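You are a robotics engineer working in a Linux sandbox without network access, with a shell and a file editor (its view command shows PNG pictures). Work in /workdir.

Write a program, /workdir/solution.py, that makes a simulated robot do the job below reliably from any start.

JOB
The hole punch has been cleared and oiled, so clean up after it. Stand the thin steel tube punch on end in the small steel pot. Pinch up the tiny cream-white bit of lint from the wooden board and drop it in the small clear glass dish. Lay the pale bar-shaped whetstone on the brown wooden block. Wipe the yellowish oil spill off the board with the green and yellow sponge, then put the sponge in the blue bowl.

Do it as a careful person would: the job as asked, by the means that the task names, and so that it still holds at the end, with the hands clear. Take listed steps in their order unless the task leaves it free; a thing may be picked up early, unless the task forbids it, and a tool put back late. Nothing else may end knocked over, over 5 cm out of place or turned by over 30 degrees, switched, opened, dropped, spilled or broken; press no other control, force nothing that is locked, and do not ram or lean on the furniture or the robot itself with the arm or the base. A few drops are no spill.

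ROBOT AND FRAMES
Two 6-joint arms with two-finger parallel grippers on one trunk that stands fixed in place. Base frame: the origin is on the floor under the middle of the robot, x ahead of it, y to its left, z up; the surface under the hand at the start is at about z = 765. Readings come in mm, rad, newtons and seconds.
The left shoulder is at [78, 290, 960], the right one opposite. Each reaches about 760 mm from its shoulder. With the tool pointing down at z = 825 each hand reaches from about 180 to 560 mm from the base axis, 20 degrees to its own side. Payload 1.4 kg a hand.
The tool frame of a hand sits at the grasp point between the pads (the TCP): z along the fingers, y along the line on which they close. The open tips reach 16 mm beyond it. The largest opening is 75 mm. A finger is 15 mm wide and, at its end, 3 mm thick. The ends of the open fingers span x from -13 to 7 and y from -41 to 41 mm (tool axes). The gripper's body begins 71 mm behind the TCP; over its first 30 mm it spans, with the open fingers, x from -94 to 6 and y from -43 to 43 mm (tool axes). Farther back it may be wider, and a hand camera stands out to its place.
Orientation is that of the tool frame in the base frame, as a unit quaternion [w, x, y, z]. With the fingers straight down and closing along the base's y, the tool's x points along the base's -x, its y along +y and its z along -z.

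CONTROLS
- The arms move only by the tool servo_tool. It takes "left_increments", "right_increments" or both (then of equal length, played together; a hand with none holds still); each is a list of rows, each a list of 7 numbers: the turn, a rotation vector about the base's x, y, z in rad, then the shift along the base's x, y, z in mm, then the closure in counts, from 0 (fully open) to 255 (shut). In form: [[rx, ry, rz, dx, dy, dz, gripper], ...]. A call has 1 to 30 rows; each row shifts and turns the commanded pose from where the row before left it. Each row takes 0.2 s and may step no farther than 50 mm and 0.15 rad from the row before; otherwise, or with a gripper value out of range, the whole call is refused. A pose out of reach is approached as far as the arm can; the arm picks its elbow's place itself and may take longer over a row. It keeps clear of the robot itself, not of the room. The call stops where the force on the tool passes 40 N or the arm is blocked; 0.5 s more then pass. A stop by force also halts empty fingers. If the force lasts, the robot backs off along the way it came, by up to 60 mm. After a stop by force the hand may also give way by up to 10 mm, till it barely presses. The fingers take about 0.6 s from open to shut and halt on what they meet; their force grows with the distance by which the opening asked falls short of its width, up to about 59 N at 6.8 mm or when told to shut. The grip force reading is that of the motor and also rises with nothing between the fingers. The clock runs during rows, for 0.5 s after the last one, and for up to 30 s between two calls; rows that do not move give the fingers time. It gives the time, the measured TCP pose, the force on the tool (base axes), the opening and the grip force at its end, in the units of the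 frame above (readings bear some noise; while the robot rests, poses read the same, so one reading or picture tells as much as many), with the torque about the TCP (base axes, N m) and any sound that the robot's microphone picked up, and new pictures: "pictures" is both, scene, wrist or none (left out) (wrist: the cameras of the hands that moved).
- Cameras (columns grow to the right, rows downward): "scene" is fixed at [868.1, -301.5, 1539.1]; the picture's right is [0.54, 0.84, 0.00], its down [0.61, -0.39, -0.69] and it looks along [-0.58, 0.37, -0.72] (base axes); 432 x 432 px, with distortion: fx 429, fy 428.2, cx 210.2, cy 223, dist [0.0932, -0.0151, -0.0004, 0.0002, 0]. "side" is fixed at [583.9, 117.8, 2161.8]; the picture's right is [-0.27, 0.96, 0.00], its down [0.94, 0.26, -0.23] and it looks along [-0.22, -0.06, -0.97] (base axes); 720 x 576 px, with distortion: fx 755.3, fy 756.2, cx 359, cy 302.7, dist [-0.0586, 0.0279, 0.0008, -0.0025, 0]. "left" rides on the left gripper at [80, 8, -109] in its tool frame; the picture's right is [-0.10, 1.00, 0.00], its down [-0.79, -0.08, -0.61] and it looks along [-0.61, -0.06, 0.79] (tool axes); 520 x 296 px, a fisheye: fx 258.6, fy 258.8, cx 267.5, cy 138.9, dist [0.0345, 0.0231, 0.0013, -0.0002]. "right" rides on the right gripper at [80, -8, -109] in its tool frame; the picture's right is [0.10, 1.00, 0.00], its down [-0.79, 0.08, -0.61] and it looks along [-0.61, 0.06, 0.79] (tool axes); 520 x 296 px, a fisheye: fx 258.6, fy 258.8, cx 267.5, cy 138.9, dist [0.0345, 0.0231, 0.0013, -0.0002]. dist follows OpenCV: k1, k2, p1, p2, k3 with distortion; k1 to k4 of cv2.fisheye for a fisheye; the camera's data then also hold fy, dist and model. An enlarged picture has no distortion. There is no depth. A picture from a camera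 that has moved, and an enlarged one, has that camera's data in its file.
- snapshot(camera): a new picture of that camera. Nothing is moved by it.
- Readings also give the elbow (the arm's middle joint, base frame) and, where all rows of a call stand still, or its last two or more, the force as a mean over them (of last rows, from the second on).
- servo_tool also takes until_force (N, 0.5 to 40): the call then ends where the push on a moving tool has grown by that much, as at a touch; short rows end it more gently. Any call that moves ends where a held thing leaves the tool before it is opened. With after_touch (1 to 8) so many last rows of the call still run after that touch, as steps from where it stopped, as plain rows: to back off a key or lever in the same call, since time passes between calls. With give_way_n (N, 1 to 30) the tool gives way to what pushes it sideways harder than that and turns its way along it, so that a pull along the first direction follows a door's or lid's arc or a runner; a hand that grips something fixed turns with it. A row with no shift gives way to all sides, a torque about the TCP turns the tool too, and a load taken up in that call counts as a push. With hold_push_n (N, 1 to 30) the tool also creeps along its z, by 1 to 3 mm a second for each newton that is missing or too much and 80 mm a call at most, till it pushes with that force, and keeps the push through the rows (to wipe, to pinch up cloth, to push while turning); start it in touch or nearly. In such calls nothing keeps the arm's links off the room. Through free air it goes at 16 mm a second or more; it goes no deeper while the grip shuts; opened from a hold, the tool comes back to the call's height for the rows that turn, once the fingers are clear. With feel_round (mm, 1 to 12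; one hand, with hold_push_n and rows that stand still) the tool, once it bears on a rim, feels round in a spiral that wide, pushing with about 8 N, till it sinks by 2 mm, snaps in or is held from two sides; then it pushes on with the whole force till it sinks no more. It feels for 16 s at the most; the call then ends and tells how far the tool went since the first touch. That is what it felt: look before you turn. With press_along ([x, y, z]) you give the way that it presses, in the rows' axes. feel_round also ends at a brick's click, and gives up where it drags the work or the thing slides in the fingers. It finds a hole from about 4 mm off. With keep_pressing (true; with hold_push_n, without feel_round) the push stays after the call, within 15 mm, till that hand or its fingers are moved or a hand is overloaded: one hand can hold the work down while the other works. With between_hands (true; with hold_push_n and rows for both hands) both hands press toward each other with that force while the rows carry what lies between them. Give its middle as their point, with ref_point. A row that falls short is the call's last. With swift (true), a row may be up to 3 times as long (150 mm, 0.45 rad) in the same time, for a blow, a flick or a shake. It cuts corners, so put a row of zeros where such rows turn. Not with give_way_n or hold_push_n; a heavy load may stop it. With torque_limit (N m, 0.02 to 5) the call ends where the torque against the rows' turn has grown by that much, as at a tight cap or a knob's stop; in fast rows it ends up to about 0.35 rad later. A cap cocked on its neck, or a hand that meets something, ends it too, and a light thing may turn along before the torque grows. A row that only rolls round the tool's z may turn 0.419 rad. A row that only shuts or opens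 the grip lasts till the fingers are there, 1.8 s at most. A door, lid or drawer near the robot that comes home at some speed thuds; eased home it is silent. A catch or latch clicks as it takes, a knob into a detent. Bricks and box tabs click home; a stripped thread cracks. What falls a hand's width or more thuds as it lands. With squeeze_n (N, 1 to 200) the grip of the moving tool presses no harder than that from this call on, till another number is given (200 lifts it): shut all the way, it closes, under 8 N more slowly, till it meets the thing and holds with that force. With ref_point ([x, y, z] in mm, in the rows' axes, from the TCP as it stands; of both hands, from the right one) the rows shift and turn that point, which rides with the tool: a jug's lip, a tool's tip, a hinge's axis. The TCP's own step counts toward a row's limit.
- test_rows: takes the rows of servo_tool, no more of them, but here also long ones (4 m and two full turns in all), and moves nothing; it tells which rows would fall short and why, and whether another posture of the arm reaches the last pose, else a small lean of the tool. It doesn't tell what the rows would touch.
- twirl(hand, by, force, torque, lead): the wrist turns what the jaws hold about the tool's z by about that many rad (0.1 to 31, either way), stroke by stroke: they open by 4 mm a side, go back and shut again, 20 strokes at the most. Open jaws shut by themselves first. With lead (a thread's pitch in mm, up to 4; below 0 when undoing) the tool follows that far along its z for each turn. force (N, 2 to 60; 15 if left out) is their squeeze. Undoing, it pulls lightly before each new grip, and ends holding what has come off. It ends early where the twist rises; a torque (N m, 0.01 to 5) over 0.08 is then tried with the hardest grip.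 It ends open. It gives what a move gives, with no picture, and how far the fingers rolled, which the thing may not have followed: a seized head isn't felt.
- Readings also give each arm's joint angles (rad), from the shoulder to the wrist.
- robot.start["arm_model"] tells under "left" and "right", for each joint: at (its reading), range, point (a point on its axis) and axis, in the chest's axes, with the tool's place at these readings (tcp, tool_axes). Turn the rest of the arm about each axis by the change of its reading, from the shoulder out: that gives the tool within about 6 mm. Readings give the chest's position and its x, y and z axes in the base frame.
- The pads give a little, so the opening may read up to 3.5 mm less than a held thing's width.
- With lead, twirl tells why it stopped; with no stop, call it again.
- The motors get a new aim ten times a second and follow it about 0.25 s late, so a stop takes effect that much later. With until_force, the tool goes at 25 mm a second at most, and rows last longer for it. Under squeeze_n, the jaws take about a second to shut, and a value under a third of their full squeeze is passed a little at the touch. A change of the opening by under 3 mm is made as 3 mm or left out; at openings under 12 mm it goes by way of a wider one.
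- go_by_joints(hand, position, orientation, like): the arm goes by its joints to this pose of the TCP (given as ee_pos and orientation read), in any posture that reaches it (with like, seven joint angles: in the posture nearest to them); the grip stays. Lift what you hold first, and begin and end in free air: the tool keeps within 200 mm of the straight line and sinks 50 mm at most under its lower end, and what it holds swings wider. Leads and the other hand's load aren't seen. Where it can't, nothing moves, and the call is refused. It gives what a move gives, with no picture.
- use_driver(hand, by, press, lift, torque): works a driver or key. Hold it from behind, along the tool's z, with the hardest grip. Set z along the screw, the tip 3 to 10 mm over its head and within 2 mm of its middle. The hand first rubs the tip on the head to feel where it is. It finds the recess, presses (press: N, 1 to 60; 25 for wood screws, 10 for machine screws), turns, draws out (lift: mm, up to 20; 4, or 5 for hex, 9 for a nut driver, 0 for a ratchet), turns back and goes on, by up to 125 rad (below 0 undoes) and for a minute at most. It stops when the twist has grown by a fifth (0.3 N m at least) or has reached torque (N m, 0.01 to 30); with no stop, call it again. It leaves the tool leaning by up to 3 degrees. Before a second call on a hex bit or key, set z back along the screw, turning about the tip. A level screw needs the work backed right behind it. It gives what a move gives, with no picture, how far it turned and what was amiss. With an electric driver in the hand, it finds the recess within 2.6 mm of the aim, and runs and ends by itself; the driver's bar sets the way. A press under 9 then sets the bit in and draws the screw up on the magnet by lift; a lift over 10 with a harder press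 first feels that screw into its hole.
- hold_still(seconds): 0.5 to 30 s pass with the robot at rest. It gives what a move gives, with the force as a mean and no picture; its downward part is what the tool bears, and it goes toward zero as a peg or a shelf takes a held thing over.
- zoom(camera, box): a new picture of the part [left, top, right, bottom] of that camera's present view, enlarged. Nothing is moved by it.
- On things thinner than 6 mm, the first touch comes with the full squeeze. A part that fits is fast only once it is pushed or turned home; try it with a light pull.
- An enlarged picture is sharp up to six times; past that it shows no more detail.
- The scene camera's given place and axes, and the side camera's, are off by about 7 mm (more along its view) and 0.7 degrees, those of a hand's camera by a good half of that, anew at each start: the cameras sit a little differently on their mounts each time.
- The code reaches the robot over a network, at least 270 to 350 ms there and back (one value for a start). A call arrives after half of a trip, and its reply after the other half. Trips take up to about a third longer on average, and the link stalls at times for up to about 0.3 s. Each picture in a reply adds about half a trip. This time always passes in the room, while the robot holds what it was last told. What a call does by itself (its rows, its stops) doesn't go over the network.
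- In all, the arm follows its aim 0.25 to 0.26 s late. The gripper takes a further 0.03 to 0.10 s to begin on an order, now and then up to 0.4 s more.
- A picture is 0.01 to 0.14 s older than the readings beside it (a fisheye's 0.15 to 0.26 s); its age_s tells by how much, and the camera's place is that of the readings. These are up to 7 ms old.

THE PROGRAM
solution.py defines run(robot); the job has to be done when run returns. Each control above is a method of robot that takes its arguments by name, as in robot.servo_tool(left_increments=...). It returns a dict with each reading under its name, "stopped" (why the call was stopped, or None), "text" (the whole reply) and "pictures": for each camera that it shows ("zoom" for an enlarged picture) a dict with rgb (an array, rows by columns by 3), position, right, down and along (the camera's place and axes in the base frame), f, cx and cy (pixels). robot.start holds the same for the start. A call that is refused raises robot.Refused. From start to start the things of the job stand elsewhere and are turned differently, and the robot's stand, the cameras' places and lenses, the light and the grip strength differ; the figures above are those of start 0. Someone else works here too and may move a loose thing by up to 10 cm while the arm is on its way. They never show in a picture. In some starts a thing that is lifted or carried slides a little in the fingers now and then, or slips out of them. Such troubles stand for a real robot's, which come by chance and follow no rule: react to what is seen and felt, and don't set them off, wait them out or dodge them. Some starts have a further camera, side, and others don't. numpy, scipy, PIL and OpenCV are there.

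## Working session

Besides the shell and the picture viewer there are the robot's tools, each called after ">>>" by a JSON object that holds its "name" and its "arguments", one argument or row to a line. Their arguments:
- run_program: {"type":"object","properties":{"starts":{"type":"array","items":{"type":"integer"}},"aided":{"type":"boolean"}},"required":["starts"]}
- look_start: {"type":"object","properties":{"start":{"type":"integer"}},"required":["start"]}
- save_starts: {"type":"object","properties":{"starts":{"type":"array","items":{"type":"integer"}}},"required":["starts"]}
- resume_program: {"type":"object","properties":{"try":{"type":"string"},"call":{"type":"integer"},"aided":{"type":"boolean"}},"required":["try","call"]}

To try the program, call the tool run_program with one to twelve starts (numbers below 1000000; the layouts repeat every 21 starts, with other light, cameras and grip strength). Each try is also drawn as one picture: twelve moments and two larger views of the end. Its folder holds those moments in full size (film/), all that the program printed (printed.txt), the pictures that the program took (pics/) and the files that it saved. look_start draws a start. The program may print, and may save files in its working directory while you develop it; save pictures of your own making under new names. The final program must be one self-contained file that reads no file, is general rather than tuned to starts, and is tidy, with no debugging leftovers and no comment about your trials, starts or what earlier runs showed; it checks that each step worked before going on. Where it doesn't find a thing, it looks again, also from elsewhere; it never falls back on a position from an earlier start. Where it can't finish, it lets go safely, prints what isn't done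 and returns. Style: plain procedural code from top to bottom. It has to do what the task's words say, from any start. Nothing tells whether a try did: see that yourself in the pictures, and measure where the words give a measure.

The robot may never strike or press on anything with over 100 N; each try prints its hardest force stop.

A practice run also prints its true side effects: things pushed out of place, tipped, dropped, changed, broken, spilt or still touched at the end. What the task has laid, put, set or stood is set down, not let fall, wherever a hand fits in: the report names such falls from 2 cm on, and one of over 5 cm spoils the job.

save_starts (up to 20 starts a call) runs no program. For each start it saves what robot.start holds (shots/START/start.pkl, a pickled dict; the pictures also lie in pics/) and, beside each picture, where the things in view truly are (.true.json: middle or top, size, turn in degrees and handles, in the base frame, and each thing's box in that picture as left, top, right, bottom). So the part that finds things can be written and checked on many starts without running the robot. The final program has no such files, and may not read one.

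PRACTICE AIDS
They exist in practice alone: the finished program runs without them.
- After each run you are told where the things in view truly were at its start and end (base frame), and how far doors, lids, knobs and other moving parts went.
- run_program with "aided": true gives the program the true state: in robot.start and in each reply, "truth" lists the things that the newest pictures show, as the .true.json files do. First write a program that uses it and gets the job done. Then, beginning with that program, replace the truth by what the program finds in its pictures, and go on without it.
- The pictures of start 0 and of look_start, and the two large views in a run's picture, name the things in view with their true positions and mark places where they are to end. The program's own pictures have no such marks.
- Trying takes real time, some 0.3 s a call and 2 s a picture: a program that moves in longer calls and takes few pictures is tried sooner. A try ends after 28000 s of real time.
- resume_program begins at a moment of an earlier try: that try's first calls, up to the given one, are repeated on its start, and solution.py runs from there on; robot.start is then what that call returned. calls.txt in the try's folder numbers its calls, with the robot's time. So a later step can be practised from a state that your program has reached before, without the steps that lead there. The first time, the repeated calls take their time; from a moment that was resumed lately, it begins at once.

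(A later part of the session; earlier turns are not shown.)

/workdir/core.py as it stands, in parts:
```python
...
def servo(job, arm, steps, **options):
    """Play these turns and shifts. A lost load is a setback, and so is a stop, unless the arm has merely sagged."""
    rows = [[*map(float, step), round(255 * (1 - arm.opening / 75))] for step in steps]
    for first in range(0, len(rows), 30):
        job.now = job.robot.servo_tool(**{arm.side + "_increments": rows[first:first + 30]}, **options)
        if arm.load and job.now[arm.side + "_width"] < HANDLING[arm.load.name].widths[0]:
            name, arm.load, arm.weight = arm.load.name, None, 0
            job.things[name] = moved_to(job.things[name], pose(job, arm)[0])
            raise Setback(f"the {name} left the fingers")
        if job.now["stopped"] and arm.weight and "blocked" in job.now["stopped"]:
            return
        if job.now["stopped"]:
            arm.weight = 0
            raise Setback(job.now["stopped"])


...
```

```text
truly, at the start (base frame, mm): fine hole punch middle [368.0, -190.0, 768.0], turned 64.0 degrees; tool pot middle [635.0, -185.0, 790.0], turned 13.0 degrees; glass dish middle [500.0, 63.0, 774.0], turned -90.0 degrees; whetstone middle [599.0, 180.0, 788.0], turned 0.0 degrees; burnishing block middle [601.0, -35.0, 776.0], turned -105.0 degrees; sponge middle [350.0, 361.0, 781.0]; water bowl middle [603.0, 348.0, 793.0], turned 19.0 degrees; cobbler's hammer middle [501.0, -348.0, 778.0], turned 46.0 degrees; looped strap middle [609.0, -233.0, 773.0], its own corners [[260.0, -155.0, 763.0], [485.0, -531.0, 791.0], [766.0, -278.0, 765.0], [767.0, -113.0, 766.0]], 96% lying open; stitched belt middle [415.0, -420.0, 775.0], its own corners [[394.0, 66.0, 766.0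], [350.0, -916.0, 770.0], [466.0, -693.0, 779.0], [429.0, -266.0, 766.0]], 100% lying open
truly, at the end (base frame, mm): fine hole punch middle [712.0, -176.0, 768.0], turned 4.0 degrees; tool pot middle [623.0, -188.0, 790.0], turned 12.0 degrees; glass dish middle [500.0, 63.0, 774.0], turned -89.0 degrees; whetstone middle [599.0, -33.0, 809.0], turned -14.0 degrees; burnishing block middle [601.0, -35.0, 776.0], turned -105.0 degrees; sponge middle [604.0, 348.0, 798.0]; water bowl middle [603.0, 348.0, 793.0], turned 19.0 degrees; stitched belt middle [415.0, -420.0, 775.0], its own corners [[394.0, 66.0, 766.0], [350.0, -916.0, 770.0], [466.0, -693.0, 779.0], [429.0, -266.0, 766.0]], 100% lying open; belt blank middle [451.0, -598.0, 716.0], its own corners [[719.0, -448.0, 785.0], [224.0, -558.0, 366.0], [632.0, -668.0, 777.0], [700.0, -658.0, 778.0]], 99% lying open; belt blank middle [474.0, -557.0, 721.0], its own corners [[900.0, -534.0, 773.0], [240.0, -517.0, 418.0], [245.0, -568.0, 715.0], [470.0, -581.0, 779.0]], 100% lying open; belt blank middle [488.0, -515.0, 734.0], its own corners [[911.0, -514.0, 771.0], [273.0, -516.0, 758.0], [276.0, -435.0, 464.0], [912.0, -532.0, 772.0]], 100% lying open; belt blank middle [498.0, -571.0, 730.0], its own corners [[915.0, -544.0, 772.0], [232.0, -534.0, 436.0], [230.0, -584.0, 670.0], [400.0, -608.0, 782.0]], 100% lying open; belt blank middle [494.0, -507.0, 728.0], its own corners [[847.0, -480.0, 768.0], [247.0, -485.0, 436.0], [266.0, -533.0, 751.0], [936.0, -504.0, 770.0]], 100% lying open; belt blank middle [487.0, -572.0, 720.0], its own corners [[920.0, -575.0, 769.0], [266.0, -452.0, 442.0], [345.0, -613.0, 772.0], [801.0, -607.0, 767.0]], 100% lying open; belt blank middle [485.0, -598.0, 721.0],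 its own corners [[911.0, -589.0, 770.0], [244.0, -517.0, 441.0], [243.0, -534.0, 436.0], [825.0, -630.0, 766.0]], 100% lying open; belt blank middle [495.0, -541.0, 724.0], its own corners [[948.0, -555.0, 771.0], [260.0, -466.0, 409.0], [253.0, -482.0, 406.0], [587.0, -568.0, 779.0]], 100% lying open
truly, parts that move: spark wheel turns from 0 (shut) to 360 (open) degrees: -0 at the start, -0 to -0 on the way, -0 at the end; gas lever slides from 0 (shut) to 3 (open) mm: -0 at the start, -0 to -0 on the way, -0 at the end
Setback with the punch: the punch or the pot is out of reach
Setback with the punch: the punch or the pot is out of reach
Setback with the punch: the punch or the pot is out of reach
Setback with the punch: the punch or the pot is out of reach
Setback with the punch: the punch or the pot is out of reach
Setback with the punch: the punch or the pot is out of reach
Setback with the punch: the punch or the pot is out of reach
Not done: the punch is not at the pot

start 94516: the program ran to its end; ended at 282 s after 154 calls; force stops 0; side effects: none; picture: runs/050_start94516/film.png
truly, at the start (base frame, mm): fine hole punch middle [318.0, -190.0, 768.0], turned 64.0 degrees; tool pot middle [514.0, -164.0, 790.0], turned 108.0 degrees; glass dish middle [450.0, 63.0, 774.0], turned -90.0 degrees; whetstone middle [549.0, 180.0, 788.0], turned 0.0 degrees; burnishing block middle [505.0, -43.0, 776.0], turned -99.0 degrees; sponge middle [411.0, 395.0, 781.0]; water bowl middle [554.0, 297.0, 793.0], turned 174.0 degrees; cobbler's hammer middle [451.0, -348.0, 778.0], turned 46.0 degrees; looped strap middle [559.0, -233.0, 773.0], its own corners [[210.0, -155.0, 763.0], [435.0, -531.0, 791.0], [716.0, -278.0, 765.0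], [717.0, -113.0, 766.0]], 96% lying open; stitched belt middle [365.0, -420.0, 775.0], its own corners [[344.0, 66.0, 766.0], [300.0, -916.0, 770.0], [416.0, -693.0, 779.0], [379.0, -266.0, 766.0]], 100% lying open
truly, at the end (base frame, mm): fine hole punch middle [531.0, -161.0, 807.0], turned 15.0 degrees; tool pot middle [514.0, -164.0, 790.0], turned 108.0 degrees; bit of lint middle [453.0, 61.0, 773.0], turned -79.0 degrees; glass dish middle [450.0, 63.0, 774.0], turned -90.0 degrees; whetstone middle [504.0, -45.0, 809.0], turned -22.0 degrees; burnishing block middle [505.0, -43.0, 776.0], turned -99.0 degrees; sponge middle [555.0, 296.0, 799.0]; water bowl middle [554.0, 297.0, 793.0], turned 174.0 degrees; stitched belt middle [365.0, -420.0, 775.0], its own corners [[344.0, 66.0, 766.0], [300.0, -916.0, 770.0], [416.0, -693.0, 779.0], [379.0, -266.0, 766.0]], 100% lying open; belt blank middle [438.0, -515.0, 734.0], its own corners [[861.0, -514.0, 771.0], [223.0, -516.0, 758.0], [226.0, -435.0, 464.0], [862.0, -532.0, 772.0]], 100% lying open; belt blank middle [424.0, -557.0, 721.0], its own corners [[850.0, -534.0, 773.0], [190.0, -517.0, 418.0], [195.0, -568.0, 715.0], [420.0, -581.0, 779.0]], 100% lying open; belt blank middle [401.0, -598.0, 716.0], its own corners [[669.0, -448.0, 785.0], [174.0, -558.0, 366.0], [582.0, -668.0, 777.0], [650.0, -658.0, 778.0]], 99% lying open; belt blank middle [444.0, -507.0, 728.0], its own corners [[797.0, -480.0, 768.0], [197.0, -485.0, 436.0], [216.0, -533.0, 751.0], [886.0, -504.0, 770.0]], 100% lying open; belt blank middle [448.0, -571.0, 730.0], its own corners [[865.0, -544.0, 772.0], [182.0, -534.0, 436.0], [180.0, -584.0, 670.0], [350.0, -608.0, 782.0]], 100% lying open; belt blank middle [450.0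, -534.0, 731.0], its own corners [[876.0, -522.0, 770.0], [226.0, -428.0, 482.0], [219.0, -527.0, 671.0], [758.0, -556.0, 767.0]], 100% lying open; belt blank middle [437.0, -572.0, 720.0], its own corners [[870.0, -575.0, 769.0], [216.0, -452.0, 442.0], [295.0, -613.0, 772.0], [751.0, -607.0, 767.0]], 100% lying open
truly, parts that move: gas lever slides from 0 (shut) to 3 (open) mm: -0 at the start, -0 to -0 on the way, -0 at the end; spark wheel turns from 0 (shut) to 360 (open) degrees: -0 at the start, -0 to -0 on the way, -0 at the end
All done.

start 105017: the program ran to its end; ended at 277 s after 150 calls; force stops 0; side effects: none; picture: runs/050_start105017/film.png
truly, at the start (base frame, mm): fine hole punch middle [368.0, -190.0, 768.0], turned 64.0 degrees; tool pot middle [527.0, -173.0, 790.0], turned -16.0 degrees; glass dish middle [500.0, 63.0, 774.0], turned -90.0 degrees; whetstone middle [599.0, 180.0, 788.0], turned 0.0 degrees; burnishing block middle [638.0, 6.0, 776.0], turned -32.0 degrees; sponge middle [414.0, 359.0, 781.0]; water bowl middle [569.0, 344.0, 793.0], turned -21.0 degrees; stitched belt middle [415.0, -420.0, 775.0], its own corners [[394.0, 66.0, 766.0], [350.0, -916.0, 770.0], [466.0, -693.0, 779.0], [429.0, -266.0, 766.0]], 100% lying open; belt blank middle [488.0, -515.0, 734.0], its own corners [[911.0, -514.0, 771.0], [273.0, -516.0, 758.0], [276.0, -435.0, 464.0], [912.0, -532.0, 772.0]], 100% lying open; belt blank middle [494.0, -507.0, 728.0], its own corners [[847.0, -480.0, 768.0], [247.0, -485.0, 436.0], [266.0, -533.0, 751.0], [936.0, -504.0, 770.0]], 100% lying open; cobbler's hammer middle [501.0, -348.0, 778.0], turned 46.0 degrees; belt blank middle [506.0, -509.0, 737.0], its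 own corners [[919.0, -487.0, 766.0], [295.0, -459.0, 505.0], [295.0, -477.0, 502.0], [679.0, -524.0, 767.0]], 100% lying open; belt blank middle [509.0, -472.0, 726.0], its own corners [[627.0, -439.0, 781.0], [461.0, -504.0, 797.0], [289.0, -429.0, 424.0], [961.0, -478.0, 764.0]], 100% lying open; belt blank middle [500.0, -534.0, 731.0], its own corners [[926.0, -522.0, 770.0], [276.0, -428.0, 482.0], [269.0, -527.0, 671.0], [808.0, -556.0, 767.0]], 100% lying open; belt blank middle [474.0, -557.0, 721.0], its own corners [[900.0, -534.0, 773.0], [240.0, -517.0, 418.0], [245.0, -568.0, 715.0], [470.0, -581.0, 779.0]], 100% lying open; belt blank middle [514.0, -525.0, 736.0], its own corners [[950.0, -519.0, 766.0], [281.0, -423.0, 506.0], [281.0, -439.0, 499.0], [707.0, -548.0, 766.0]], 100% lying open
truly, at the end (base frame, mm): fine hole punch middle [544.0, -171.0, 807.0], turned 22.0 degrees; tool pot middle [527.0, -173.0, 790.0], turned -16.0 degrees; glass dish middle [500.0, 63.0, 774.0], turned -90.0 degrees; whetstone middle [638.0, 1.0, 809.0], turned -29.0 degrees; burnishing block middle [638.0, 6.0, 776.0], turned -32.0 degrees; sponge middle [570.0, 344.0, 800.0]; water bowl middle [569.0, 344.0, 793.0], turned -21.0 degrees; stitched belt middle [415.0, -420.0, 775.0], its own corners [[394.0, 66.0, 766.0], [350.0, -916.0, 770.0], [466.0, -693.0, 779.0], [429.0, -266.0, 766.0]], 100% lying open; belt blank middle [451.0, -598.0, 716.0], its own corners [[719.0, -448.0, 785.0], [224.0, -558.0, 366.0], [632.0, -668.0, 777.0], [700.0, -658.0, 778.0]], 99% lying open; belt blank middle [474.0, -557.0, 721.0], its own corners [[900.0, -534.0, 773.0], [240.0, -517.0, 418.0], [245.0, -568.0, 715.0], [470.0, -581.0, 779.0]], 100% lying open; belt blank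 middle [488.0, -515.0, 734.0], its own corners [[911.0, -514.0, 771.0], [273.0, -516.0, 758.0], [276.0, -435.0, 464.0], [912.0, -532.0, 772.0]], 100% lying open; belt blank middle [498.0, -571.0, 730.0], its own corners [[915.0, -544.0, 772.0], [232.0, -534.0, 436.0], [230.0, -584.0, 670.0], [400.0, -608.0, 782.0]], 100% lying open; belt blank middle [487.0, -572.0, 720.0], its own corners [[920.0, -575.0, 769.0], [266.0, -452.0, 442.0], [345.0, -613.0, 772.0], [801.0, -607.0, 767.0]], 100% lying open; belt blank middle [485.0, -598.0, 721.0], its own corners [[911.0, -589.0, 770.0], [244.0, -517.0, 441.0], [243.0, -534.0, 436.0], [825.0, -630.0, 766.0]], 100% lying open; belt blank middle [494.0, -507.0, 728.0], its own corners [[847.0, -480.0, 768.0], [247.0, -485.0, 436.0], [266.0, -533.0, 751.0], [936.0, -504.0, 770.0]], 100% lying open; belt blank middle [474.0, -633.0, 708.0], its own corners [[810.0, -610.0, 778.0], [220.0, -622.0, 349.0], [219.0, -640.0, 349.0], [931.0, -639.0, 774.0]], 100% lying open
truly, parts that move: spark wheel turns from 0 (shut) to 360 (open) degrees: -0 at the start, -0 to -0 on the way, -0 at the end; gas lever slides from 0 (shut) to 3 (open) mm: -0 at the start, -0 to -0 on the way, -0 at the end
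All done.

start 115518: the program ran to its end; ended at 314 s after 143 calls; force stops 0; side effects: none; picture: runs/050_start115518/film.png
truly, at the start (base frame, mm): fine hole punch middle [368.0, -240.0, 768.0], turned 64.0 degrees; tool pot middle [511.0, -217.0, 790.0], turned -17.0 degrees; glass dish middle [500.0, 13.0, 774.0], turned -90.0 degrees; whetstone middle [599.0, 130.0, 788.0], turned 0.0 degrees; burnishing block middle [636.0, -95.0, 776.0], turned -8.0 degrees; sponge middle [326.0, 261.0, 781.0]; water bowl middle [570.0, 236.0, 793.0], turned -178.0 degrees
truly, at the end (base frame, mm): fine hole punch middle [529.0, -214.0, 808.0], turned 5.0 degrees; tool pot middle [511.0, -217.0, 790.0], turned -17.0 degrees; bit of lint middle [505.0, 11.0, 773.0], turned -84.0 degrees; glass dish middle [500.0, 13.0, 774.0], turned -90.0 degrees; whetstone middle [634.0, -93.0, 809.0], turned -36.0 degrees; burnishing block middle [636.0, -95.0, 776.0], turned -9.0 degrees; sponge middle [567.0, 250.0, 799.0]; water bowl middle [566.0, 250.0, 793.0], turned 175.0 degrees; stitched belt middle [415.0, -470.0, 775.0], its own corners [[394.0, 16.0, 766.0], [350.0, -966.0, 770.0], [466.0, -743.0, 779.0], [430.0, -316.0, 766.0]], 100% lying open; belt blank middle [488.0, -565.0, 734.0], its own corners [[911.0, -563.0, 771.0], [273.0, -566.0, 758.0], [276.0, -485.0, 464.0], [912.0, -581.0, 772.0]], 100% lying open; belt blank middle [494.0, -557.0, 728.0], its own corners [[848.0, -530.0, 768.0], [247.0, -536.0, 436.0], [266.0, -583.0, 751.0], [937.0, -554.0, 770.0]], 100% lying open; belt blank middle [474.0, -607.0, 721.0], its own corners [[900.0, -584.0, 773.0], [240.0, -567.0, 418.0], [245.0, -618.0, 715.0], [470.0, -631.0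, 779.0]], 100% lying open; belt blank middle [451.0, -648.0, 716.0], its own corners [[719.0, -498.0, 785.0], [224.0, -608.0, 366.0], [632.0, -718.0, 777.0], [700.0, -707.0, 778.0]], 99% lying open; belt blank middle [500.0, -584.0, 731.0], its own corners [[926.0, -572.0, 770.0], [276.0, -478.0, 482.0], [269.0, -577.0, 671.0], [808.0, -606.0, 767.0]], 100% lying open; belt blank middle [495.0, -591.0, 724.0], its own corners [[949.0, -605.0, 771.0], [260.0, -516.0, 409.0], [253.0, -532.0, 406.0], [587.0, -618.0, 779.0]], 100% lying open; belt blank middle [498.0, -621.0, 730.0], its own corners [[915.0, -594.0, 772.0], [232.0, -584.0, 436.0], [230.0, -634.0, 670.0], [400.0, -658.0, 782.0]], 100% lying open
Setback with the stone: the fingers do not go down beside the stone
All done.

start 126019: the program ran to its end; ended at 259 s after 123 calls; force stops 0; side effects: none; picture: runs/050_start126019/film.png
truly, at the start (base frame, mm): fine hole punch middle [318.0, -290.0, 768.0], turned 64.0 degrees; tool pot middle [526.0, -244.0, 792.0], turned 32.0 degrees; glass dish middle [450.0, -37.0, 774.0], turned -90.0 degrees; whetstone middle [549.0, 80.0, 788.0], turned 0.0 degrees; burnishing block middle [566.0, -90.0, 776.0], turned 152.0 degrees; sponge middle [309.0, 284.0, 781.0]; water bowl middle [537.0, 247.0, 793.0], turned 153.0 degrees; looped strap middle [559.0, -333.0, 773.0], its own corners [[210.0, -255.0, 763.0], [435.0, -631.0, 791.0], [716.0, -377.0, 765.0], [717.0, -213.0, 766.0]], 97% lying open; cobbler's hammer middle [451.0, -448.0, 778.0], turned 46.0 degrees; steel rule middle [534.0, 398.0, 762.0], turned 14.0 degrees; oily skewer middle [670.0, -100.0, 766.0], turned -90.0 degrees
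truly, at the end (base frame, mm): fine hole punch middle [539.0, -257.0, 808.0], turned -57.0 degrees; tool pot middle [528.0, -244.0, 792.0], turned 32.0 degrees; bit of lint middle [458.0, -41.0, 773.0], turned -79.0 degrees; glass dish middle [450.0, -37.0, 774.0], turned -90.0 degrees; whetstone middle [570.0, -87.0, 809.0], turned -56.0 degrees; burnishing block middle [566.0, -90.0, 776.0], turned 152.0 degrees; sponge middle [537.0, 247.0, 800.0]; water bowl middle [537.0, 247.0, 793.0], turned 153.0 degrees; stitched belt middle [365.0, -520.0, 775.0], its own corners [[344.0, -34.0, 766.0], [300.0, -1016.0, 770.0], [416.0, -793.0, 779.0], [379.0, -366.0, 766.0]], 100% lying open; brown paper middle [370.0, 751.0, 769.0], its own corners [[298.0, 810.0, 774.0], [338.0, 676.0, 780.0], [428.0, 687.0, 785.0], [413.0, 835.0, 774.0]], 100% lying open; belt blank middle [438.0, -615.0, 734.0], its own corners [[861.0, -614.0, 771.0], [223.0, -616.0, 758.0], [226.0, -535.0, 464.0], [862.0, -632.0, 772.0]], 100% lying open; belt blank middle [444.0, -607.0, 728.0], its own corners [[797.0, -580.0, 768.0], [197.0, -585.0, 436.0], [216.0, -633.0, 751.0], [886.0, -604.0, 770.0]], 100% lying open; cobbler's hammer middle [451.0, -448.0, 778.0], turned 46.0 degrees; belt blank middle [459.0, -572.0, 726.0], its own corners [[577.0, -539.0, 781.0], [411.0, -604.0, 797.0], [239.0, -529.0, 424.0], [911.0, -578.0, 764.0]], 100% lying open; belt blank middle [424.0, -657.0, 721.0], its own corners [[850.0, -634.0, 773.0], [190.0, -617.0, 418.0], [195.0, -668.0, 715.0], [420.0, -681.0, 779.0]], 100% lying open; belt blank middle [456.0, -609.0, 737.0], its own corners [[869.0, -587.0, 766.0], [245.0, -559.0, 505.0], [245.0, -577.0, 502.0], [629.0, -624.0, 767.0]], 100% lying open
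truly, parts that move: spark wheel turns from 0 (shut) to 360 (open) degrees: -0 at the start, -0 to -0 on the way, -0 at the end; gas lever slides from 0 (shut) to 3 (open) mm: -0 at the start, -0 to -0 on the way, -0 at the end
All done.
```

View /workdir/runs/050_start84013/film.png

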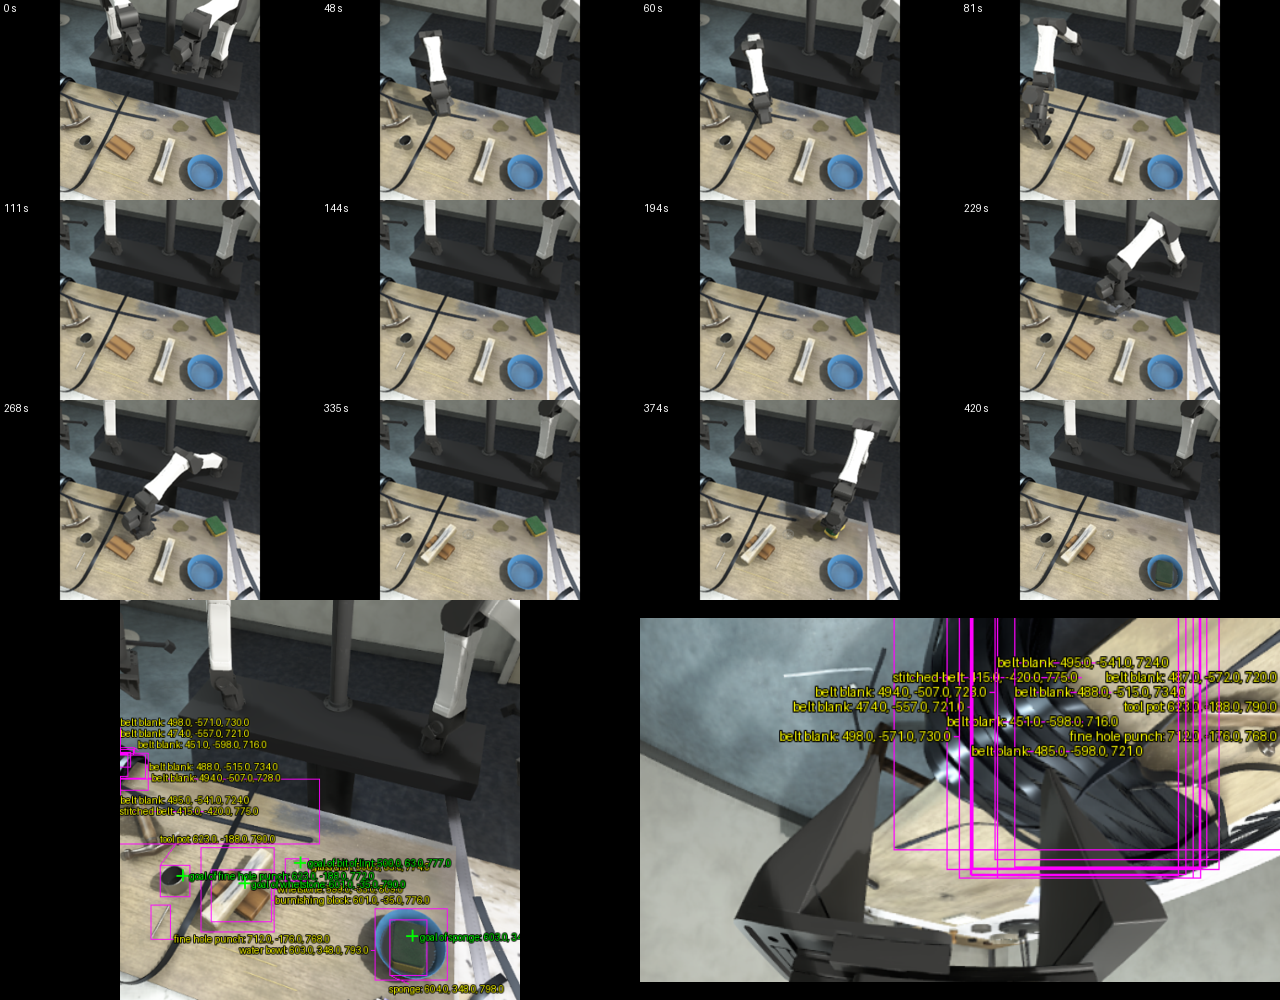

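```bash
cd /workdir; head -48 runs/050_start84013/calls.txt | tr '\n' ';' | sed 's/ s / /g; s/servo_tool/sv/g'; echo; ls runs/050_start84013/pics | grep png | head -40 | tr '\n' ' '
```

```text
1 3.2 sv;2 7.0 sv;3 7.4 zoom;4 8.0 zoom;5 8.5 zoom;6 9.0 zoom;7 9.6 zoom;8 10.2 zoom;9 10.7 zoom;10 11.2 zoom;11 11.8 zoom;12 42.4 sv;13 42.8 snapshot;14 47.4 sv;15 47.8 snapshot;16 52.6 sv;17 53.9 sv;18 55.4 sv;19 56.5 sv;20 57.5 sv;21 58.6 sv;22 59.7 sv;23 60.8 sv;24 62.4 sv;25 64.7 sv;26 66.6 sv;27 68.3 sv;28 72.8 sv;29 73.2 snapshot;30 73.9 zoom;31 77.3 sv;32 77.6 snapshot;33 80.7 sv;34 82.4 sv;35 85.0 sv;36 86.7 sv;37 89.2 sv;38 93.4 sv;39 93.8 zoom;40 94.3 zoom;41 94.9 zoom;42 95.4 zoom;43 96.0 zoom;44 96.5 zoom;45 97.0 zoom;46 97.6 zoom;47 98.1 zoom;48 111.0 zoom;
000_left.png 000_right.png 000_scene.png 000_side.png 004_zoom.png 005_zoom.png 006_zoom.png 007_zoom.png 008_zoom.png 009_zoom.png 010_zoom.png 011_zoom.png 012_zoom.png 015_right.png 017_right.png 036_right.png 037_zoom.png 039_right.png 049_zoom.png 050_zoom.png 051_zoom.png 052_zoom.png 053_zoom.png 054_zoom.png 055_zoom.png 056_zoom.png 057_zoom.png 058_zoom.png 060_zoom.png 061_zoom.png 062_zoom.png 063_zoom.png 064_zoom.png 065_zoom.png 066_zoom.png 067_zoom.png 068_zoom.png 070_zoom.png 071_zoom.png 072_zoom.png 
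```

```bash
cd /workdir; ls runs/050_start84013/film; python -c "
import cv2,numpy as np
P='runs/050_start84013/pics/'
ims=[cv2.resize(cv2.imread(P+f+'_right.png'),None,fx=1.5,fy=1.5,interpolation=cv2.INTER_CUBIC) for f in ('015','017','036','039')]
cv2.imwrite('v/a.png',np.vstack([np.hstack(ims[:2]),np.hstack(ims[2:])]))"
```

```text
00_0s.png
01_48s.png
02_60s.png
03_81s.png
04_111s.png
05_144s.png
06_194s.png
07_229s.png
08_268s.png
09_335s.png
10_374s.png
11_420s.png
```

View /workdir/v/a.png

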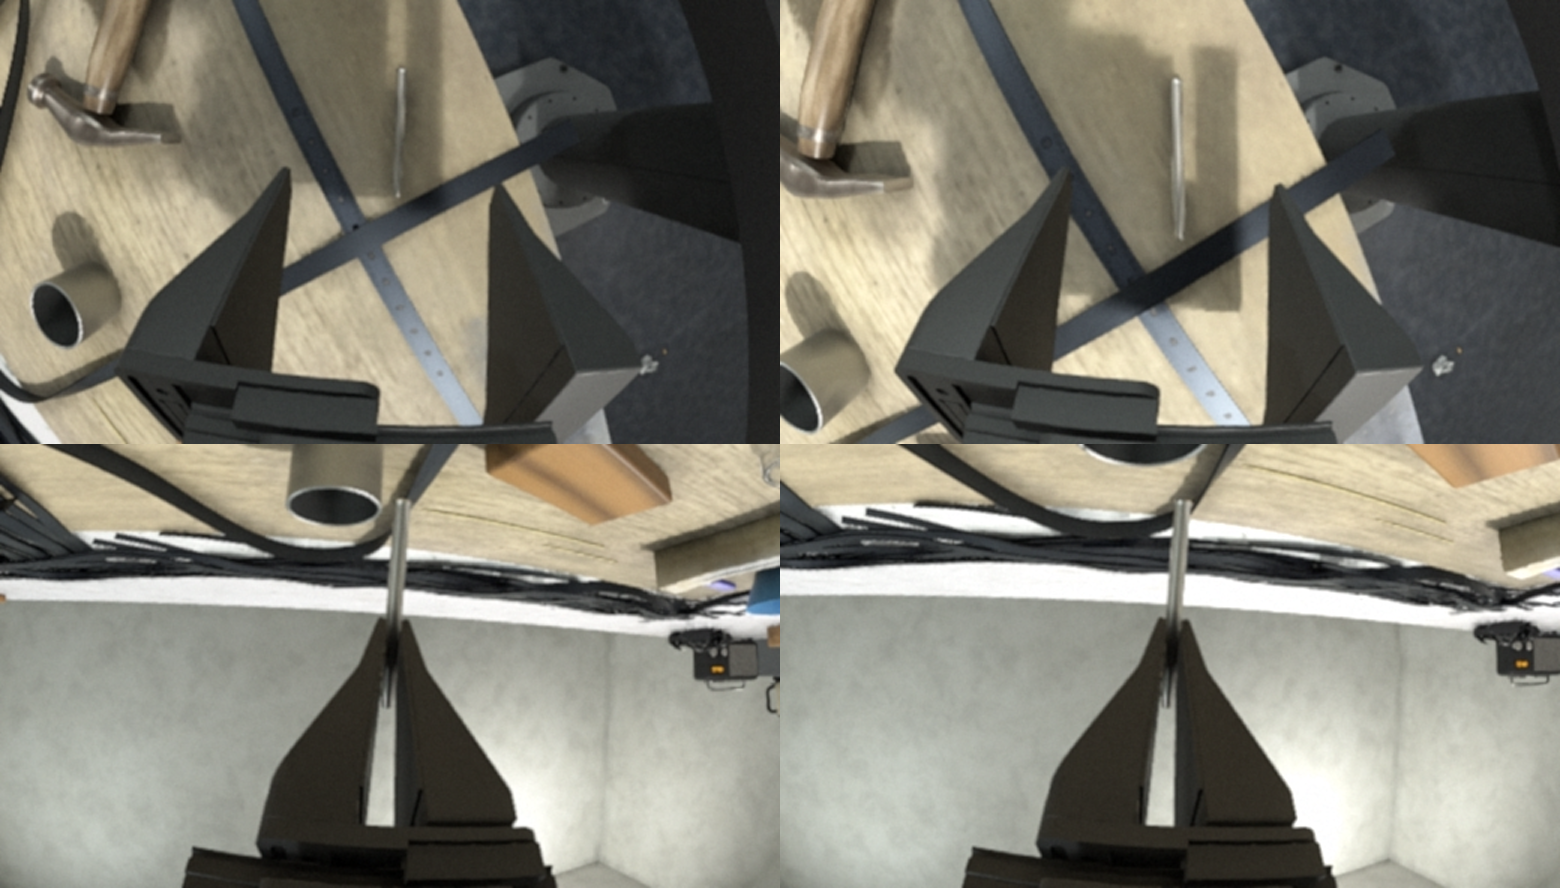

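```bash
cd /workdir; cat core.py shim.py > solution.py; cat lg.sh sm.sh
```

```text
# lg.sh RUN from to [width]
awk -v a=$2 -v b=$3 '/^[0-9]/{n=$1} n>=a&&n<=b' runs/$1/log.txt | sed -E 's/ +/ /g; s/\[ /[/g; s/\.([] ])/\1/g; s/pick_up/pu/; s/put_down/pd/; s/ el [0-9.]+//' | cut -c1-${4:-170}
# sm.sh RUN from to : terse log
bash lg.sh $1 $2 $3 400 | grep -v "find .* none" | grep -v -E "^ find (${4:-bowl|sponge|block|stone|dish|oil|pot|lint|punch}) s" | sed -E 's/ t[0-9.]+ [0-9]+ d \[[^]]*\]//; s/ tilt ([0-9]+) \[[^]]*\]/ \1/; s/\.0//g; s/, / /g; s/; the commanded pose is now the measured one//; s/stopped in row/STOP/' | cut -c1-175
```

>>> {"name": "run_program", "arguments": {
  "starts": [84013,52509,115518],
  "aided": true
}}

```text
start 84013: the program ran to its end; ended at 311 s after 153 calls; force stops 0; side effects: none; picture: runs/051_start84013/film.png
truly, at the start (base frame, mm): fine hole punch middle [368.0, -190.0, 768.0], turned 64.0 degrees; tool pot middle [635.0, -185.0, 790.0], turned 13.0 degrees; glass dish middle [500.0, 63.0, 774.0], turned -90.0 degrees; whetstone middle [599.0, 180.0, 788.0], turned 0.0 degrees; burnishing block middle [601.0, -35.0, 776.0], turned -105.0 degrees; sponge middle [350.0, 361.0, 781.0]; water bowl middle [603.0, 348.0, 793.0], turned 19.0 degrees; cobbler's hammer middle [501.0, -348.0, 778.0], turned 46.0 degrees; looped strap middle [609.0, -233.0, 773.0], its own corners [[260.0, -155.0, 763.0], [485.0, -531.0, 791.0], [766.0, -278.0, 765.0], [767.0, -113.0, 766.0]], 96% lying open; stitched belt middle [415.0, -420.0, 775.0], its own corners [[394.0, 66.0, 766.0], [350.0, -916.0, 770.0], [466.0, -693.0, 779.0], [429.0, -266.0, 766.0]], 100% lying open
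truly, at the end (base frame, mm): fine hole punch middle [653.0, -183.0, 808.0], turned 9.0 degrees; tool pot middle [635.0, -185.0, 790.0], turned 13.0 degrees; glass dish middle [500.0, 63.0, 774.0], turned -90.0 degrees; whetstone middle [601.0, -35.0, 809.0], turned -15.0 degrees; burnishing block middle [601.0, -35.0, 776.0], turned -105.0 degrees; sponge middle [604.0, 348.0, 798.0]; water bowl middle [603.0, 348.0, 793.0], turned 19.0 degrees; stitched belt middle [415.0, -420.0, 775.0], its own corners [[394.0, 66.0, 766.0], [350.0, -916.0, 770.0], [466.0, -693.0, 779.0], [429.0, -266.0, 766.0]], 100% lying open; belt blank middle [451.0, -598.0, 716.0], its own corners [[719.0, -448.0, 785.0], [224.0, -558.0, 366.0], [632.0, -668.0, 777.0], [700.0, -658.0, 778.0]], 99% lying open; belt blank middle [474.0, -557.0, 721.0], its own corners [[900.0, -534.0, 773.0], [240.0, -517.0, 418.0], [245.0, -568.0, 715.0], [470.0, -581.0, 779.0]], 100% lying open; belt blank middle [488.0, -515.0, 734.0], its own corners [[911.0, -514.0, 771.0], [273.0, -516.0, 758.0], [276.0, -435.0, 464.0], [912.0, -532.0, 772.0]], 100% lying open; belt blank middle [498.0, -571.0, 730.0], its own corners [[915.0, -544.0, 772.0], [232.0, -534.0, 436.0], [230.0, -584.0, 670.0], [400.0, -608.0, 782.0]], 100% lying open; belt blank middle [494.0, -507.0, 728.0], its own corners [[847.0, -480.0, 768.0], [247.0, -485.0, 436.0], [266.0, -533.0, 751.0], [936.0, -504.0, 770.0]], 100% lying open; belt blank middle [487.0, -572.0, 720.0], its own corners [[920.0, -575.0, 769.0], [266.0, -452.0, 442.0], [345.0, -613.0, 772.0], [801.0, -607.0, 767.0]], 100% lying open; belt blank middle [485.0, -598.0, 721.0], its own corners [[911.0, -589.0, 770.0], [244.0, -517.0, 441.0], [243.0, -534.0, 436.0], [825.0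, -630.0, 766.0]], 100% lying open; belt blank middle [474.0, -633.0, 708.0], its own corners [[810.0, -610.0, 778.0], [220.0, -622.0, 349.0], [219.0, -640.0, 349.0], [931.0, -639.0, 774.0]], 100% lying open
truly, parts that move: spark wheel turns from 0 (shut) to 360 (open) degrees: -0 at the start, -0 to -0 on the way, -0 at the end; gas lever slides from 0 (shut) to 3 (open) mm: -0 at the start, -0 to -0 on the way, -0 at the end
All done.

start 52509: the program ran to its end; ended at 384 s after 202 calls; force stops 0; side effects: none; picture: runs/051_start52509/film.png
truly, at the start (base frame, mm): fine hole punch middle [368.0, -290.0, 768.0], turned 64.0 degrees; tool pot middle [611.0, -233.0, 793.0], turned -69.0 degrees; glass dish middle [500.0, -37.0, 774.0], turned -90.0 degrees; whetstone middle [599.0, 80.0, 788.0], turned 0.0 degrees; burnishing block middle [613.0, -115.0, 776.0], turned -144.0 degrees; sponge middle [352.0, 279.0, 781.0]; water bowl middle [598.0, 275.0, 793.0], turned -159.0 degrees; cobbler's hammer middle [501.0, -448.0, 778.0], turned 46.0 degrees; looped strap middle [604.0, -332.0, 774.0], its own corners [[254.0, -258.0, 761.0], [485.0, -631.0, 791.0], [766.0, -377.0, 765.0], [755.0, -215.0, 766.0]], 96% lying open
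truly, at the end (base frame, mm): fine hole punch middle [631.0, -241.0, 808.0], turned -2.0 degrees; tool pot middle [611.0, -233.0, 793.0], turned -69.0 degrees; glass dish middle [500.0, -37.0, 774.0], turned -90.0 degrees; whetstone middle [617.0, -116.0, 809.0], turned 36.0 degrees; burnishing block middle [613.0, -115.0, 776.0], turned -144.0 degrees; sponge middle [599.0, 275.0, 800.0]; water bowl middle [598.0, 275.0, 793.0], turned -159.0 degrees; stitched belt middle [415.0, -520.0, 775.0], its own corners [[394.0, -34.0, 766.0], [350.0, -1016.0, 770.0], [466.0, -793.0, 779.0], [429.0, -366.0, 766.0]], 100% lying open; belt blank middle [488.0, -615.0, 734.0], its own corners [[911.0, -614.0, 771.0], [273.0, -616.0, 758.0], [276.0, -535.0, 464.0], [912.0, -632.0, 772.0]], 100% lying open; brown paper middle [420.0, 751.0, 769.0], its own corners [[348.0, 810.0, 774.0], [388.0, 676.0, 780.0], [478.0, 687.0, 785.0], [463.0, 835.0, 774.0]], 100% lying open; belt blank middle [494.0, -607.0, 728.0], its own corners [[847.0, -580.0, 768.0], [247.0, -586.0, 436.0], [266.0, -633.0, 751.0], [936.0, -604.0, 770.0]], 100% lying open; belt blank middle [474.0, -657.0, 721.0], its own corners [[900.0, -634.0, 773.0], [240.0, -617.0, 418.0], [245.0, -668.0, 715.0], [470.0, -681.0, 779.0]], 100% lying open; belt blank middle [509.0, -572.0, 726.0], its own corners [[627.0, -539.0, 781.0], [461.0, -604.0, 797.0], [289.0, -529.0, 424.0], [961.0, -578.0, 764.0]], 100% lying open; belt blank middle [506.0, -609.0, 737.0], its own corners [[919.0, -587.0, 766.0], [295.0, -559.0, 505.0], [295.0, -577.0, 502.0], [679.0, -624.0, 767.0]], 100% lying open; belt blank middle [499.0, -634.0, 731.0], its own corners [[925.0, -622.0, 770.0], [276.0, -528.0, 482.0], [269.0, -627.0, 671.0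], [808.0, -656.0, 767.0]], 100% lying open; belt blank middle [500.0, -612.0, 722.0], its own corners [[941.0, -607.0, 768.0], [284.0, -499.0, 433.0], [284.0, -516.0, 427.0], [942.0, -624.0, 762.0]], 100% lying open
truly, parts that move: spark wheel turns from 0 (shut) to 360 (open) degrees: -0 at the start, -0 to -0 on the way, -0 at the end; gas lever slides from 0 (shut) to 3 (open) mm: -0 at the start, -0 to -0 on the way, -0 at the end
Setback with the stone: the block is not plain to see
Setback with the stone: the stone left the fingers
All done.

start 115518: the program ran to its end; ended at 285 s after 126 calls; force stops 0; side effects: none; picture: runs/051_start115518/film.png
truly, at the start (base frame, mm): fine hole punch middle [368.0, -240.0, 768.0], turned 64.0 degrees; tool pot middle [511.0, -217.0, 790.0], turned -17.0 degrees; glass dish middle [500.0, 13.0, 774.0], turned -90.0 degrees; whetstone middle [599.0, 130.0, 788.0], turned 0.0 degrees; burnishing block middle [636.0, -95.0, 776.0], turned -8.0 degrees; sponge middle [326.0, 261.0, 781.0]; water bowl middle [570.0, 236.0, 793.0], turned -178.0 degrees
truly, at the end (base frame, mm): fine hole punch middle [528.0, -214.0, 807.0], turned 6.0 degrees; tool pot middle [511.0, -217.0, 790.0], turned -17.0 degrees; bit of lint middle [502.0, 14.0, 773.0], turned -77.0 degrees; glass dish middle [500.0, 13.0, 774.0], turned -90.0 degrees; whetstone middle [637.0, -95.0, 809.0], turned -37.0 degrees; burnishing block middle [636.0, -95.0, 776.0], turned -9.0 degrees; sponge middle [573.0, 236.0, 798.0]; water bowl middle [572.0, 236.0, 793.0], turned -177.0 degrees; stitched belt middle [415.0, -470.0, 775.0], its own corners [[394.0, 16.0, 766.0], [350.0, -966.0, 770.0], [466.0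, -743.0, 779.0], [430.0, -316.0, 766.0]], 100% lying open; belt blank middle [488.0, -565.0, 734.0], its own corners [[911.0, -563.0, 771.0], [273.0, -566.0, 758.0], [276.0, -485.0, 464.0], [912.0, -581.0, 772.0]], 100% lying open; belt blank middle [494.0, -557.0, 728.0], its own corners [[848.0, -530.0, 768.0], [247.0, -535.0, 436.0], [266.0, -583.0, 751.0], [937.0, -554.0, 770.0]], 100% lying open; belt blank middle [474.0, -607.0, 721.0], its own corners [[900.0, -584.0, 773.0], [240.0, -567.0, 418.0], [245.0, -618.0, 715.0], [470.0, -631.0, 779.0]], 100% lying open; belt blank middle [451.0, -648.0, 716.0], its own corners [[719.0, -498.0, 785.0], [224.0, -608.0, 366.0], [632.0, -718.0, 777.0], [700.0, -707.0, 778.0]], 99% lying open; belt blank middle [495.0, -591.0, 724.0], its own corners [[949.0, -605.0, 771.0], [260.0, -516.0, 409.0], [253.0, -532.0, 406.0], [587.0, -618.0, 779.0]], 100% lying open; belt blank middle [500.0, -584.0, 731.0], its own corners [[926.0, -572.0, 770.0], [276.0, -478.0, 482.0], [269.0, -577.0, 671.0], [808.0, -606.0, 767.0]], 100% lying open; belt blank middle [498.0, -621.0, 730.0], its own corners [[915.0, -594.0, 772.0], [232.0, -584.0, 436.0], [230.0, -634.0, 670.0], [400.0, -658.0, 782.0]], 100% lying open
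All done.
```

```bash
cd /workdir; bash lg.sh 051_start84013 0 36 200 | grep -v "TRUE.*\(stone\|bowl\|sponge\|block\|dish\)"; sed -n 1,60p runs/051_start84013/log.txt | grep -v "^[0-9]" | head -30 | cut -c1-120
```

```text
1 survey/park/travel l t3.2 12 d [-68 327 -73] p [206 512 962] [55 15 0] F [-4 -4 -2] w 75.0 
 TRUE 1 punch [368.0, -190.0, 768.0] yaw 64.0 tilt 30 [764.0, 772.0]
 TRUE 1 pot [635.0, -185.0, 790.0] yaw 13.0 tilt 0 [765.0, 815.0]
2 survey/park/travel r t7.1 15 d [-56 -441 -53] p [206 -513 960] [-55 15 -0] F [1 -0 0] w 75.0 | to [209 -513 960] err [-3 1 0] 0.4
 TRUE 6 lint [360.0, 100.0, 767.0] yaw -90.0 tilt 6 [764.0, 769.0]
 register [26.6 0.8 -5.4] [2.8 1.4 1.4]
 register [38.8 -13.9 -9.5] [-5 0.8 0.8]
 find bowl s [620 346 821] 0 s0.90
 find sponge s [370.5 356.5 797 ] 40 s0.77
 find block s [625 -33 787] 76 s0.97
 find pot s [659 -183 815] 0 s0.96
 find stone s [620 180 810] 2 s0.82
 find dish s [523.8 62.5 782 ] 0 s0.51
 find oil s [420.5 194.5 765 ] 0 s0.82
 find punch s [396.8 -192 768 ] 63 s0.75
 find lint s [385.2 97.8 768 ] 0 s0.82
 choose_grasp right (0, -28, 17)
12 pu/travel r t46.5 18 d [166 355 -89] p [375 -159 872] [61 -22 -0] F [-0 0 1] w 75.0 | to [407 -172 870] err [3 -2 1] 0.9
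 register [2.1 7.1 4.5] [-0.9 -1.2 -0.5]
 find punch w [395.2 -193.5 768 ] 63 s0.31
14 pu r t51.3 2 d [-5 -6 -56] p [372 -162 817] [62 -23 1] F [2 1 2] w 75.0 | to [406 -173 820] err [2 3 1] 0.5
 register [0.3 1.5 -3.2] [-0.6 -1.2 -0.3]
 find punch w [397.5 -191.2 768 ] 63 s0.47
16 pu/lower r t56.0 2 d [0 -2 -16] p [373 -164 804] [64 -23 2] F [-2 0 2] w 30.1 | to [408 -171 802] err [1 1 2] 0.6
17 pu/lower r t57.3 2 d [-1 -0 -14] p [372 -164 790] [63 -23 3] F [0 1 1] w 30.1 | to [408 -171 790] err [0 -1 0] 0.4
18 pu/touch_down r t58.8 3 d [0 1 -14] p [373 -164 777] [63 -23 3] F [0 1 2] w 30.1 | to [408 -171 776] err [1 0 1] 0.2
19 pu/touch_down r t59.8 1 d [0 0 -4] p [373 -164 775] [63 -23 3] F [0 1 2] w 30.1 
20 pu/touch_down r t60.9 1 d [0 0 -4] p [373 -163 775] [63 -23 3] F [-0 -0 5] w 30.2 
21 pu/close_on/grip r t62.6 3 d [0 0 0] p [375 -165 774] [63 -23 2] F [1 2 4] w 5.5 
 TRUE 21 punch [372.0, -194.0, 768.0] yaw 63.0 tilt 29 [763.0, 773.0]
22 pu/lift r t65.0 7 d [-1 -0 35] p [368 -167 795] [63 -24 3] F [-4 -2 -0] w 5.5 
 TRUE 22 punch [365.0, -196.0, 788.0] yaw 63.0 tilt 31 [783.0, 793.0] | to [410 -172 809] err [-7 -2 -14] 1.5
23 pu/lift r t66.8 5 d [6 1 14] p [376 -164 811] [63 -23 2] F [3 2 0] w 5.5 
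 TRUE 23 punch [372.0, -192.0, 803.0] yaw 63.0 tilt 30 [799.0, 807.0] | to [410 -172 809] err [1 2 1] 0.6
24 pd/travel r t71.4 18 d [170 -10 114] p [547 -171 929] [13 58 4] F [-1 -0 2] w 5.5 
 TRUE 24 punch [559.0, -168.0, 887.0] yaw 6.0 tilt 83 [848.0, 927.0] | to [579 -181 906] err [1 3 4] 0.4
 register [-3.2 7.6 2.1] [1.3 1.3 4 ]
 is_where_mapped pot True
27 pd/lower r t76.8 12 d [78 -13 -13] p [622 -185 918] [10 59 2] F [-7 -0 0] w 5.5 
 TRUE 27 punch [635.0, -181.0, 877.0] yaw 8.0 tilt 83 [838.0, 916.0] | to [654 -184 898] err [-2 -1 3] 0.5
 register [1.7 3.6 0.4] [0.2 0.8 -0.1]
29 pd/lower r t80.2 7 d [1 -3 -39] p [624 -188 878] [10 60 1] F [-4 -0 1] w 5.5 
 TRUE 29 punch [638.0, -185.0, 837.0] yaw 12.0 tilt 83 [798.0, 876.0] | to [654 -184 862] err [1 -0 -2] 0.5
30 pd r t82.7 8 d [9 2 -34] p [637 -186 849] [12 61 0] F [-4 -0 2] w 5.5 
 TRUE 30 punch [651.0, -183.0, 808.0] yaw 16.0 tilt 84 [769.0, 847.0] | to [664 -182 826] err [4 -1 5] 0.8
31 pd/let_go/grip r t84.4 3 d [0 0 0] p [637 -186 849] [12 61 0] F [-4 1 2] w 17.5 
 TRUE 31 punch [653.0, -183.0, 808.0] yaw 9.0 tilt 81 [769.0, 847.0]
32 pd/let_go r t86.9 8 d [-37 -7 45] p [598 -195 886] [11 60 0] F [3 1 -0] w 17.5 | to [631 -190 877] err [-2 -2 -8] 1.0
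33 survey/park/travel r t91.2 17 d [-421 -341 76] p [176 -536 960] [-55 20 0] F [-0 2 -1] w 75.0 | to [209 -513 960] err [-2 1 -2] 0.5
 find pot s [659 -183 815] 0 s0.94
 is_in_place punch True cpu 44
 find bowl s [620 346 821] 0 s0.90
 find bowl s none
 find sponge s [370.5 355.5 797 ] 40 s0.77
 find sponge s none
 find block s [625 -33 787] 76 s0.97
 find block s none
 find stone s [620 180 810] 2 s0.82
 find stone s none
 find dish s [523.2 62 782 ] 0 s0.53
 find dish s none
 find lint s [385.2 97.8 768 ] 0 s0.81
 find lint s none
 choose_grasp left (-30, 0, 0)
   TRUE 1 punch [368.0, -190.0, 768.0] yaw 64.0 tilt 30 [764.0, 772.0]
   TRUE 1 pot [635.0, -185.0, 790.0] yaw 13.0 tilt 0 [765.0, 815.0]
   TRUE 1 dish [500.0, 63.0, 774.0] yaw -90.0 tilt 0 [765.0, 782.0]
   TRUE 1 stone [599.0, 180.0, 788.0] yaw 0.0 tilt 0 [765.0, 810.0]
   TRUE 1 block [601.0, -35.0, 776.0] yaw -105.0 tilt 0 [765.0, 787.0]
   TRUE 1 sponge [350.0, 361.0, 781.0] yaw None tilt None None
   TRUE 1 bowl [603.0, 348.0, 793.0] yaw 19.0 tilt 0 [765.0, 821.0] | to [209. 513. 960.] err [-3. -1.  3.] 0.2
   TRUE 6 lint [360.0, 100.0, 767.0] yaw -90.0 tilt 6 [764.0, 769.0]
   register [26.6  0.8 -5.4] [2.8 1.4 1.4]
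   register [ 38.8 -13.9  -9.5] [-5.   0.8  0.8]
   find bowl s [620. 346. 821.] 0 s0.90
   find sponge s [370.5 356.5 797. ] 40 s0.77
   find block s [625. -33. 787.] 76 s0.97
   find pot s [ 659. -183.  815.] 0 s0.96
   find stone s [620. 180. 810.] 2 s0.82
   find dish s [523.8  62.5 782. ] 0 s0.51
   find oil s [420.5 194.5 765. ] 0 s0.82
   find punch s [ 396.8 -192.   768. ] 63 s0.75
   find lint s [385.2  97.8 768. ] 0 s0.82
   choose_grasp right (0, -28, 17)
   register [2.1 7.1 4.5] [-0.9 -1.2 -0.5]
   find punch w [ 395.2 -193.5  768. ] 63 s0.31
   register [ 0.3  1.5 -3.2] [-0.6 -1.2 -0.3]
   find punch w [ 397.5 -191.2  768. ] 63 s0.47
   TRUE 21 punch [372.0, -194.0, 768.0] yaw 63.0 tilt 29 [763.0, 773.0]
   TRUE 22 punch [365.0, -196.0, 788.0] yaw 63.0 tilt 31 [783.0, 793.0] | to [ 410. -172.  809.] err [ -7.  -2. -14.] 1.
   TRUE 23 punch [372.0, -192.0, 803.0] yaw 63.0 tilt 30 [799.0, 807.0] | to [ 410. -172.  809.] err [1. 2. 1.] 0.6
   TRUE 24 punch [559.0, -168.0, 887.0] yaw 6.0 tilt 83 [848.0, 927.0] | to [ 579. -181.  906.] err [1. 3. 4.] 0.4
   register [-3.2  7.6  2.1] [1.3 1.3 4. ]
   is_where_mapped pot True
```

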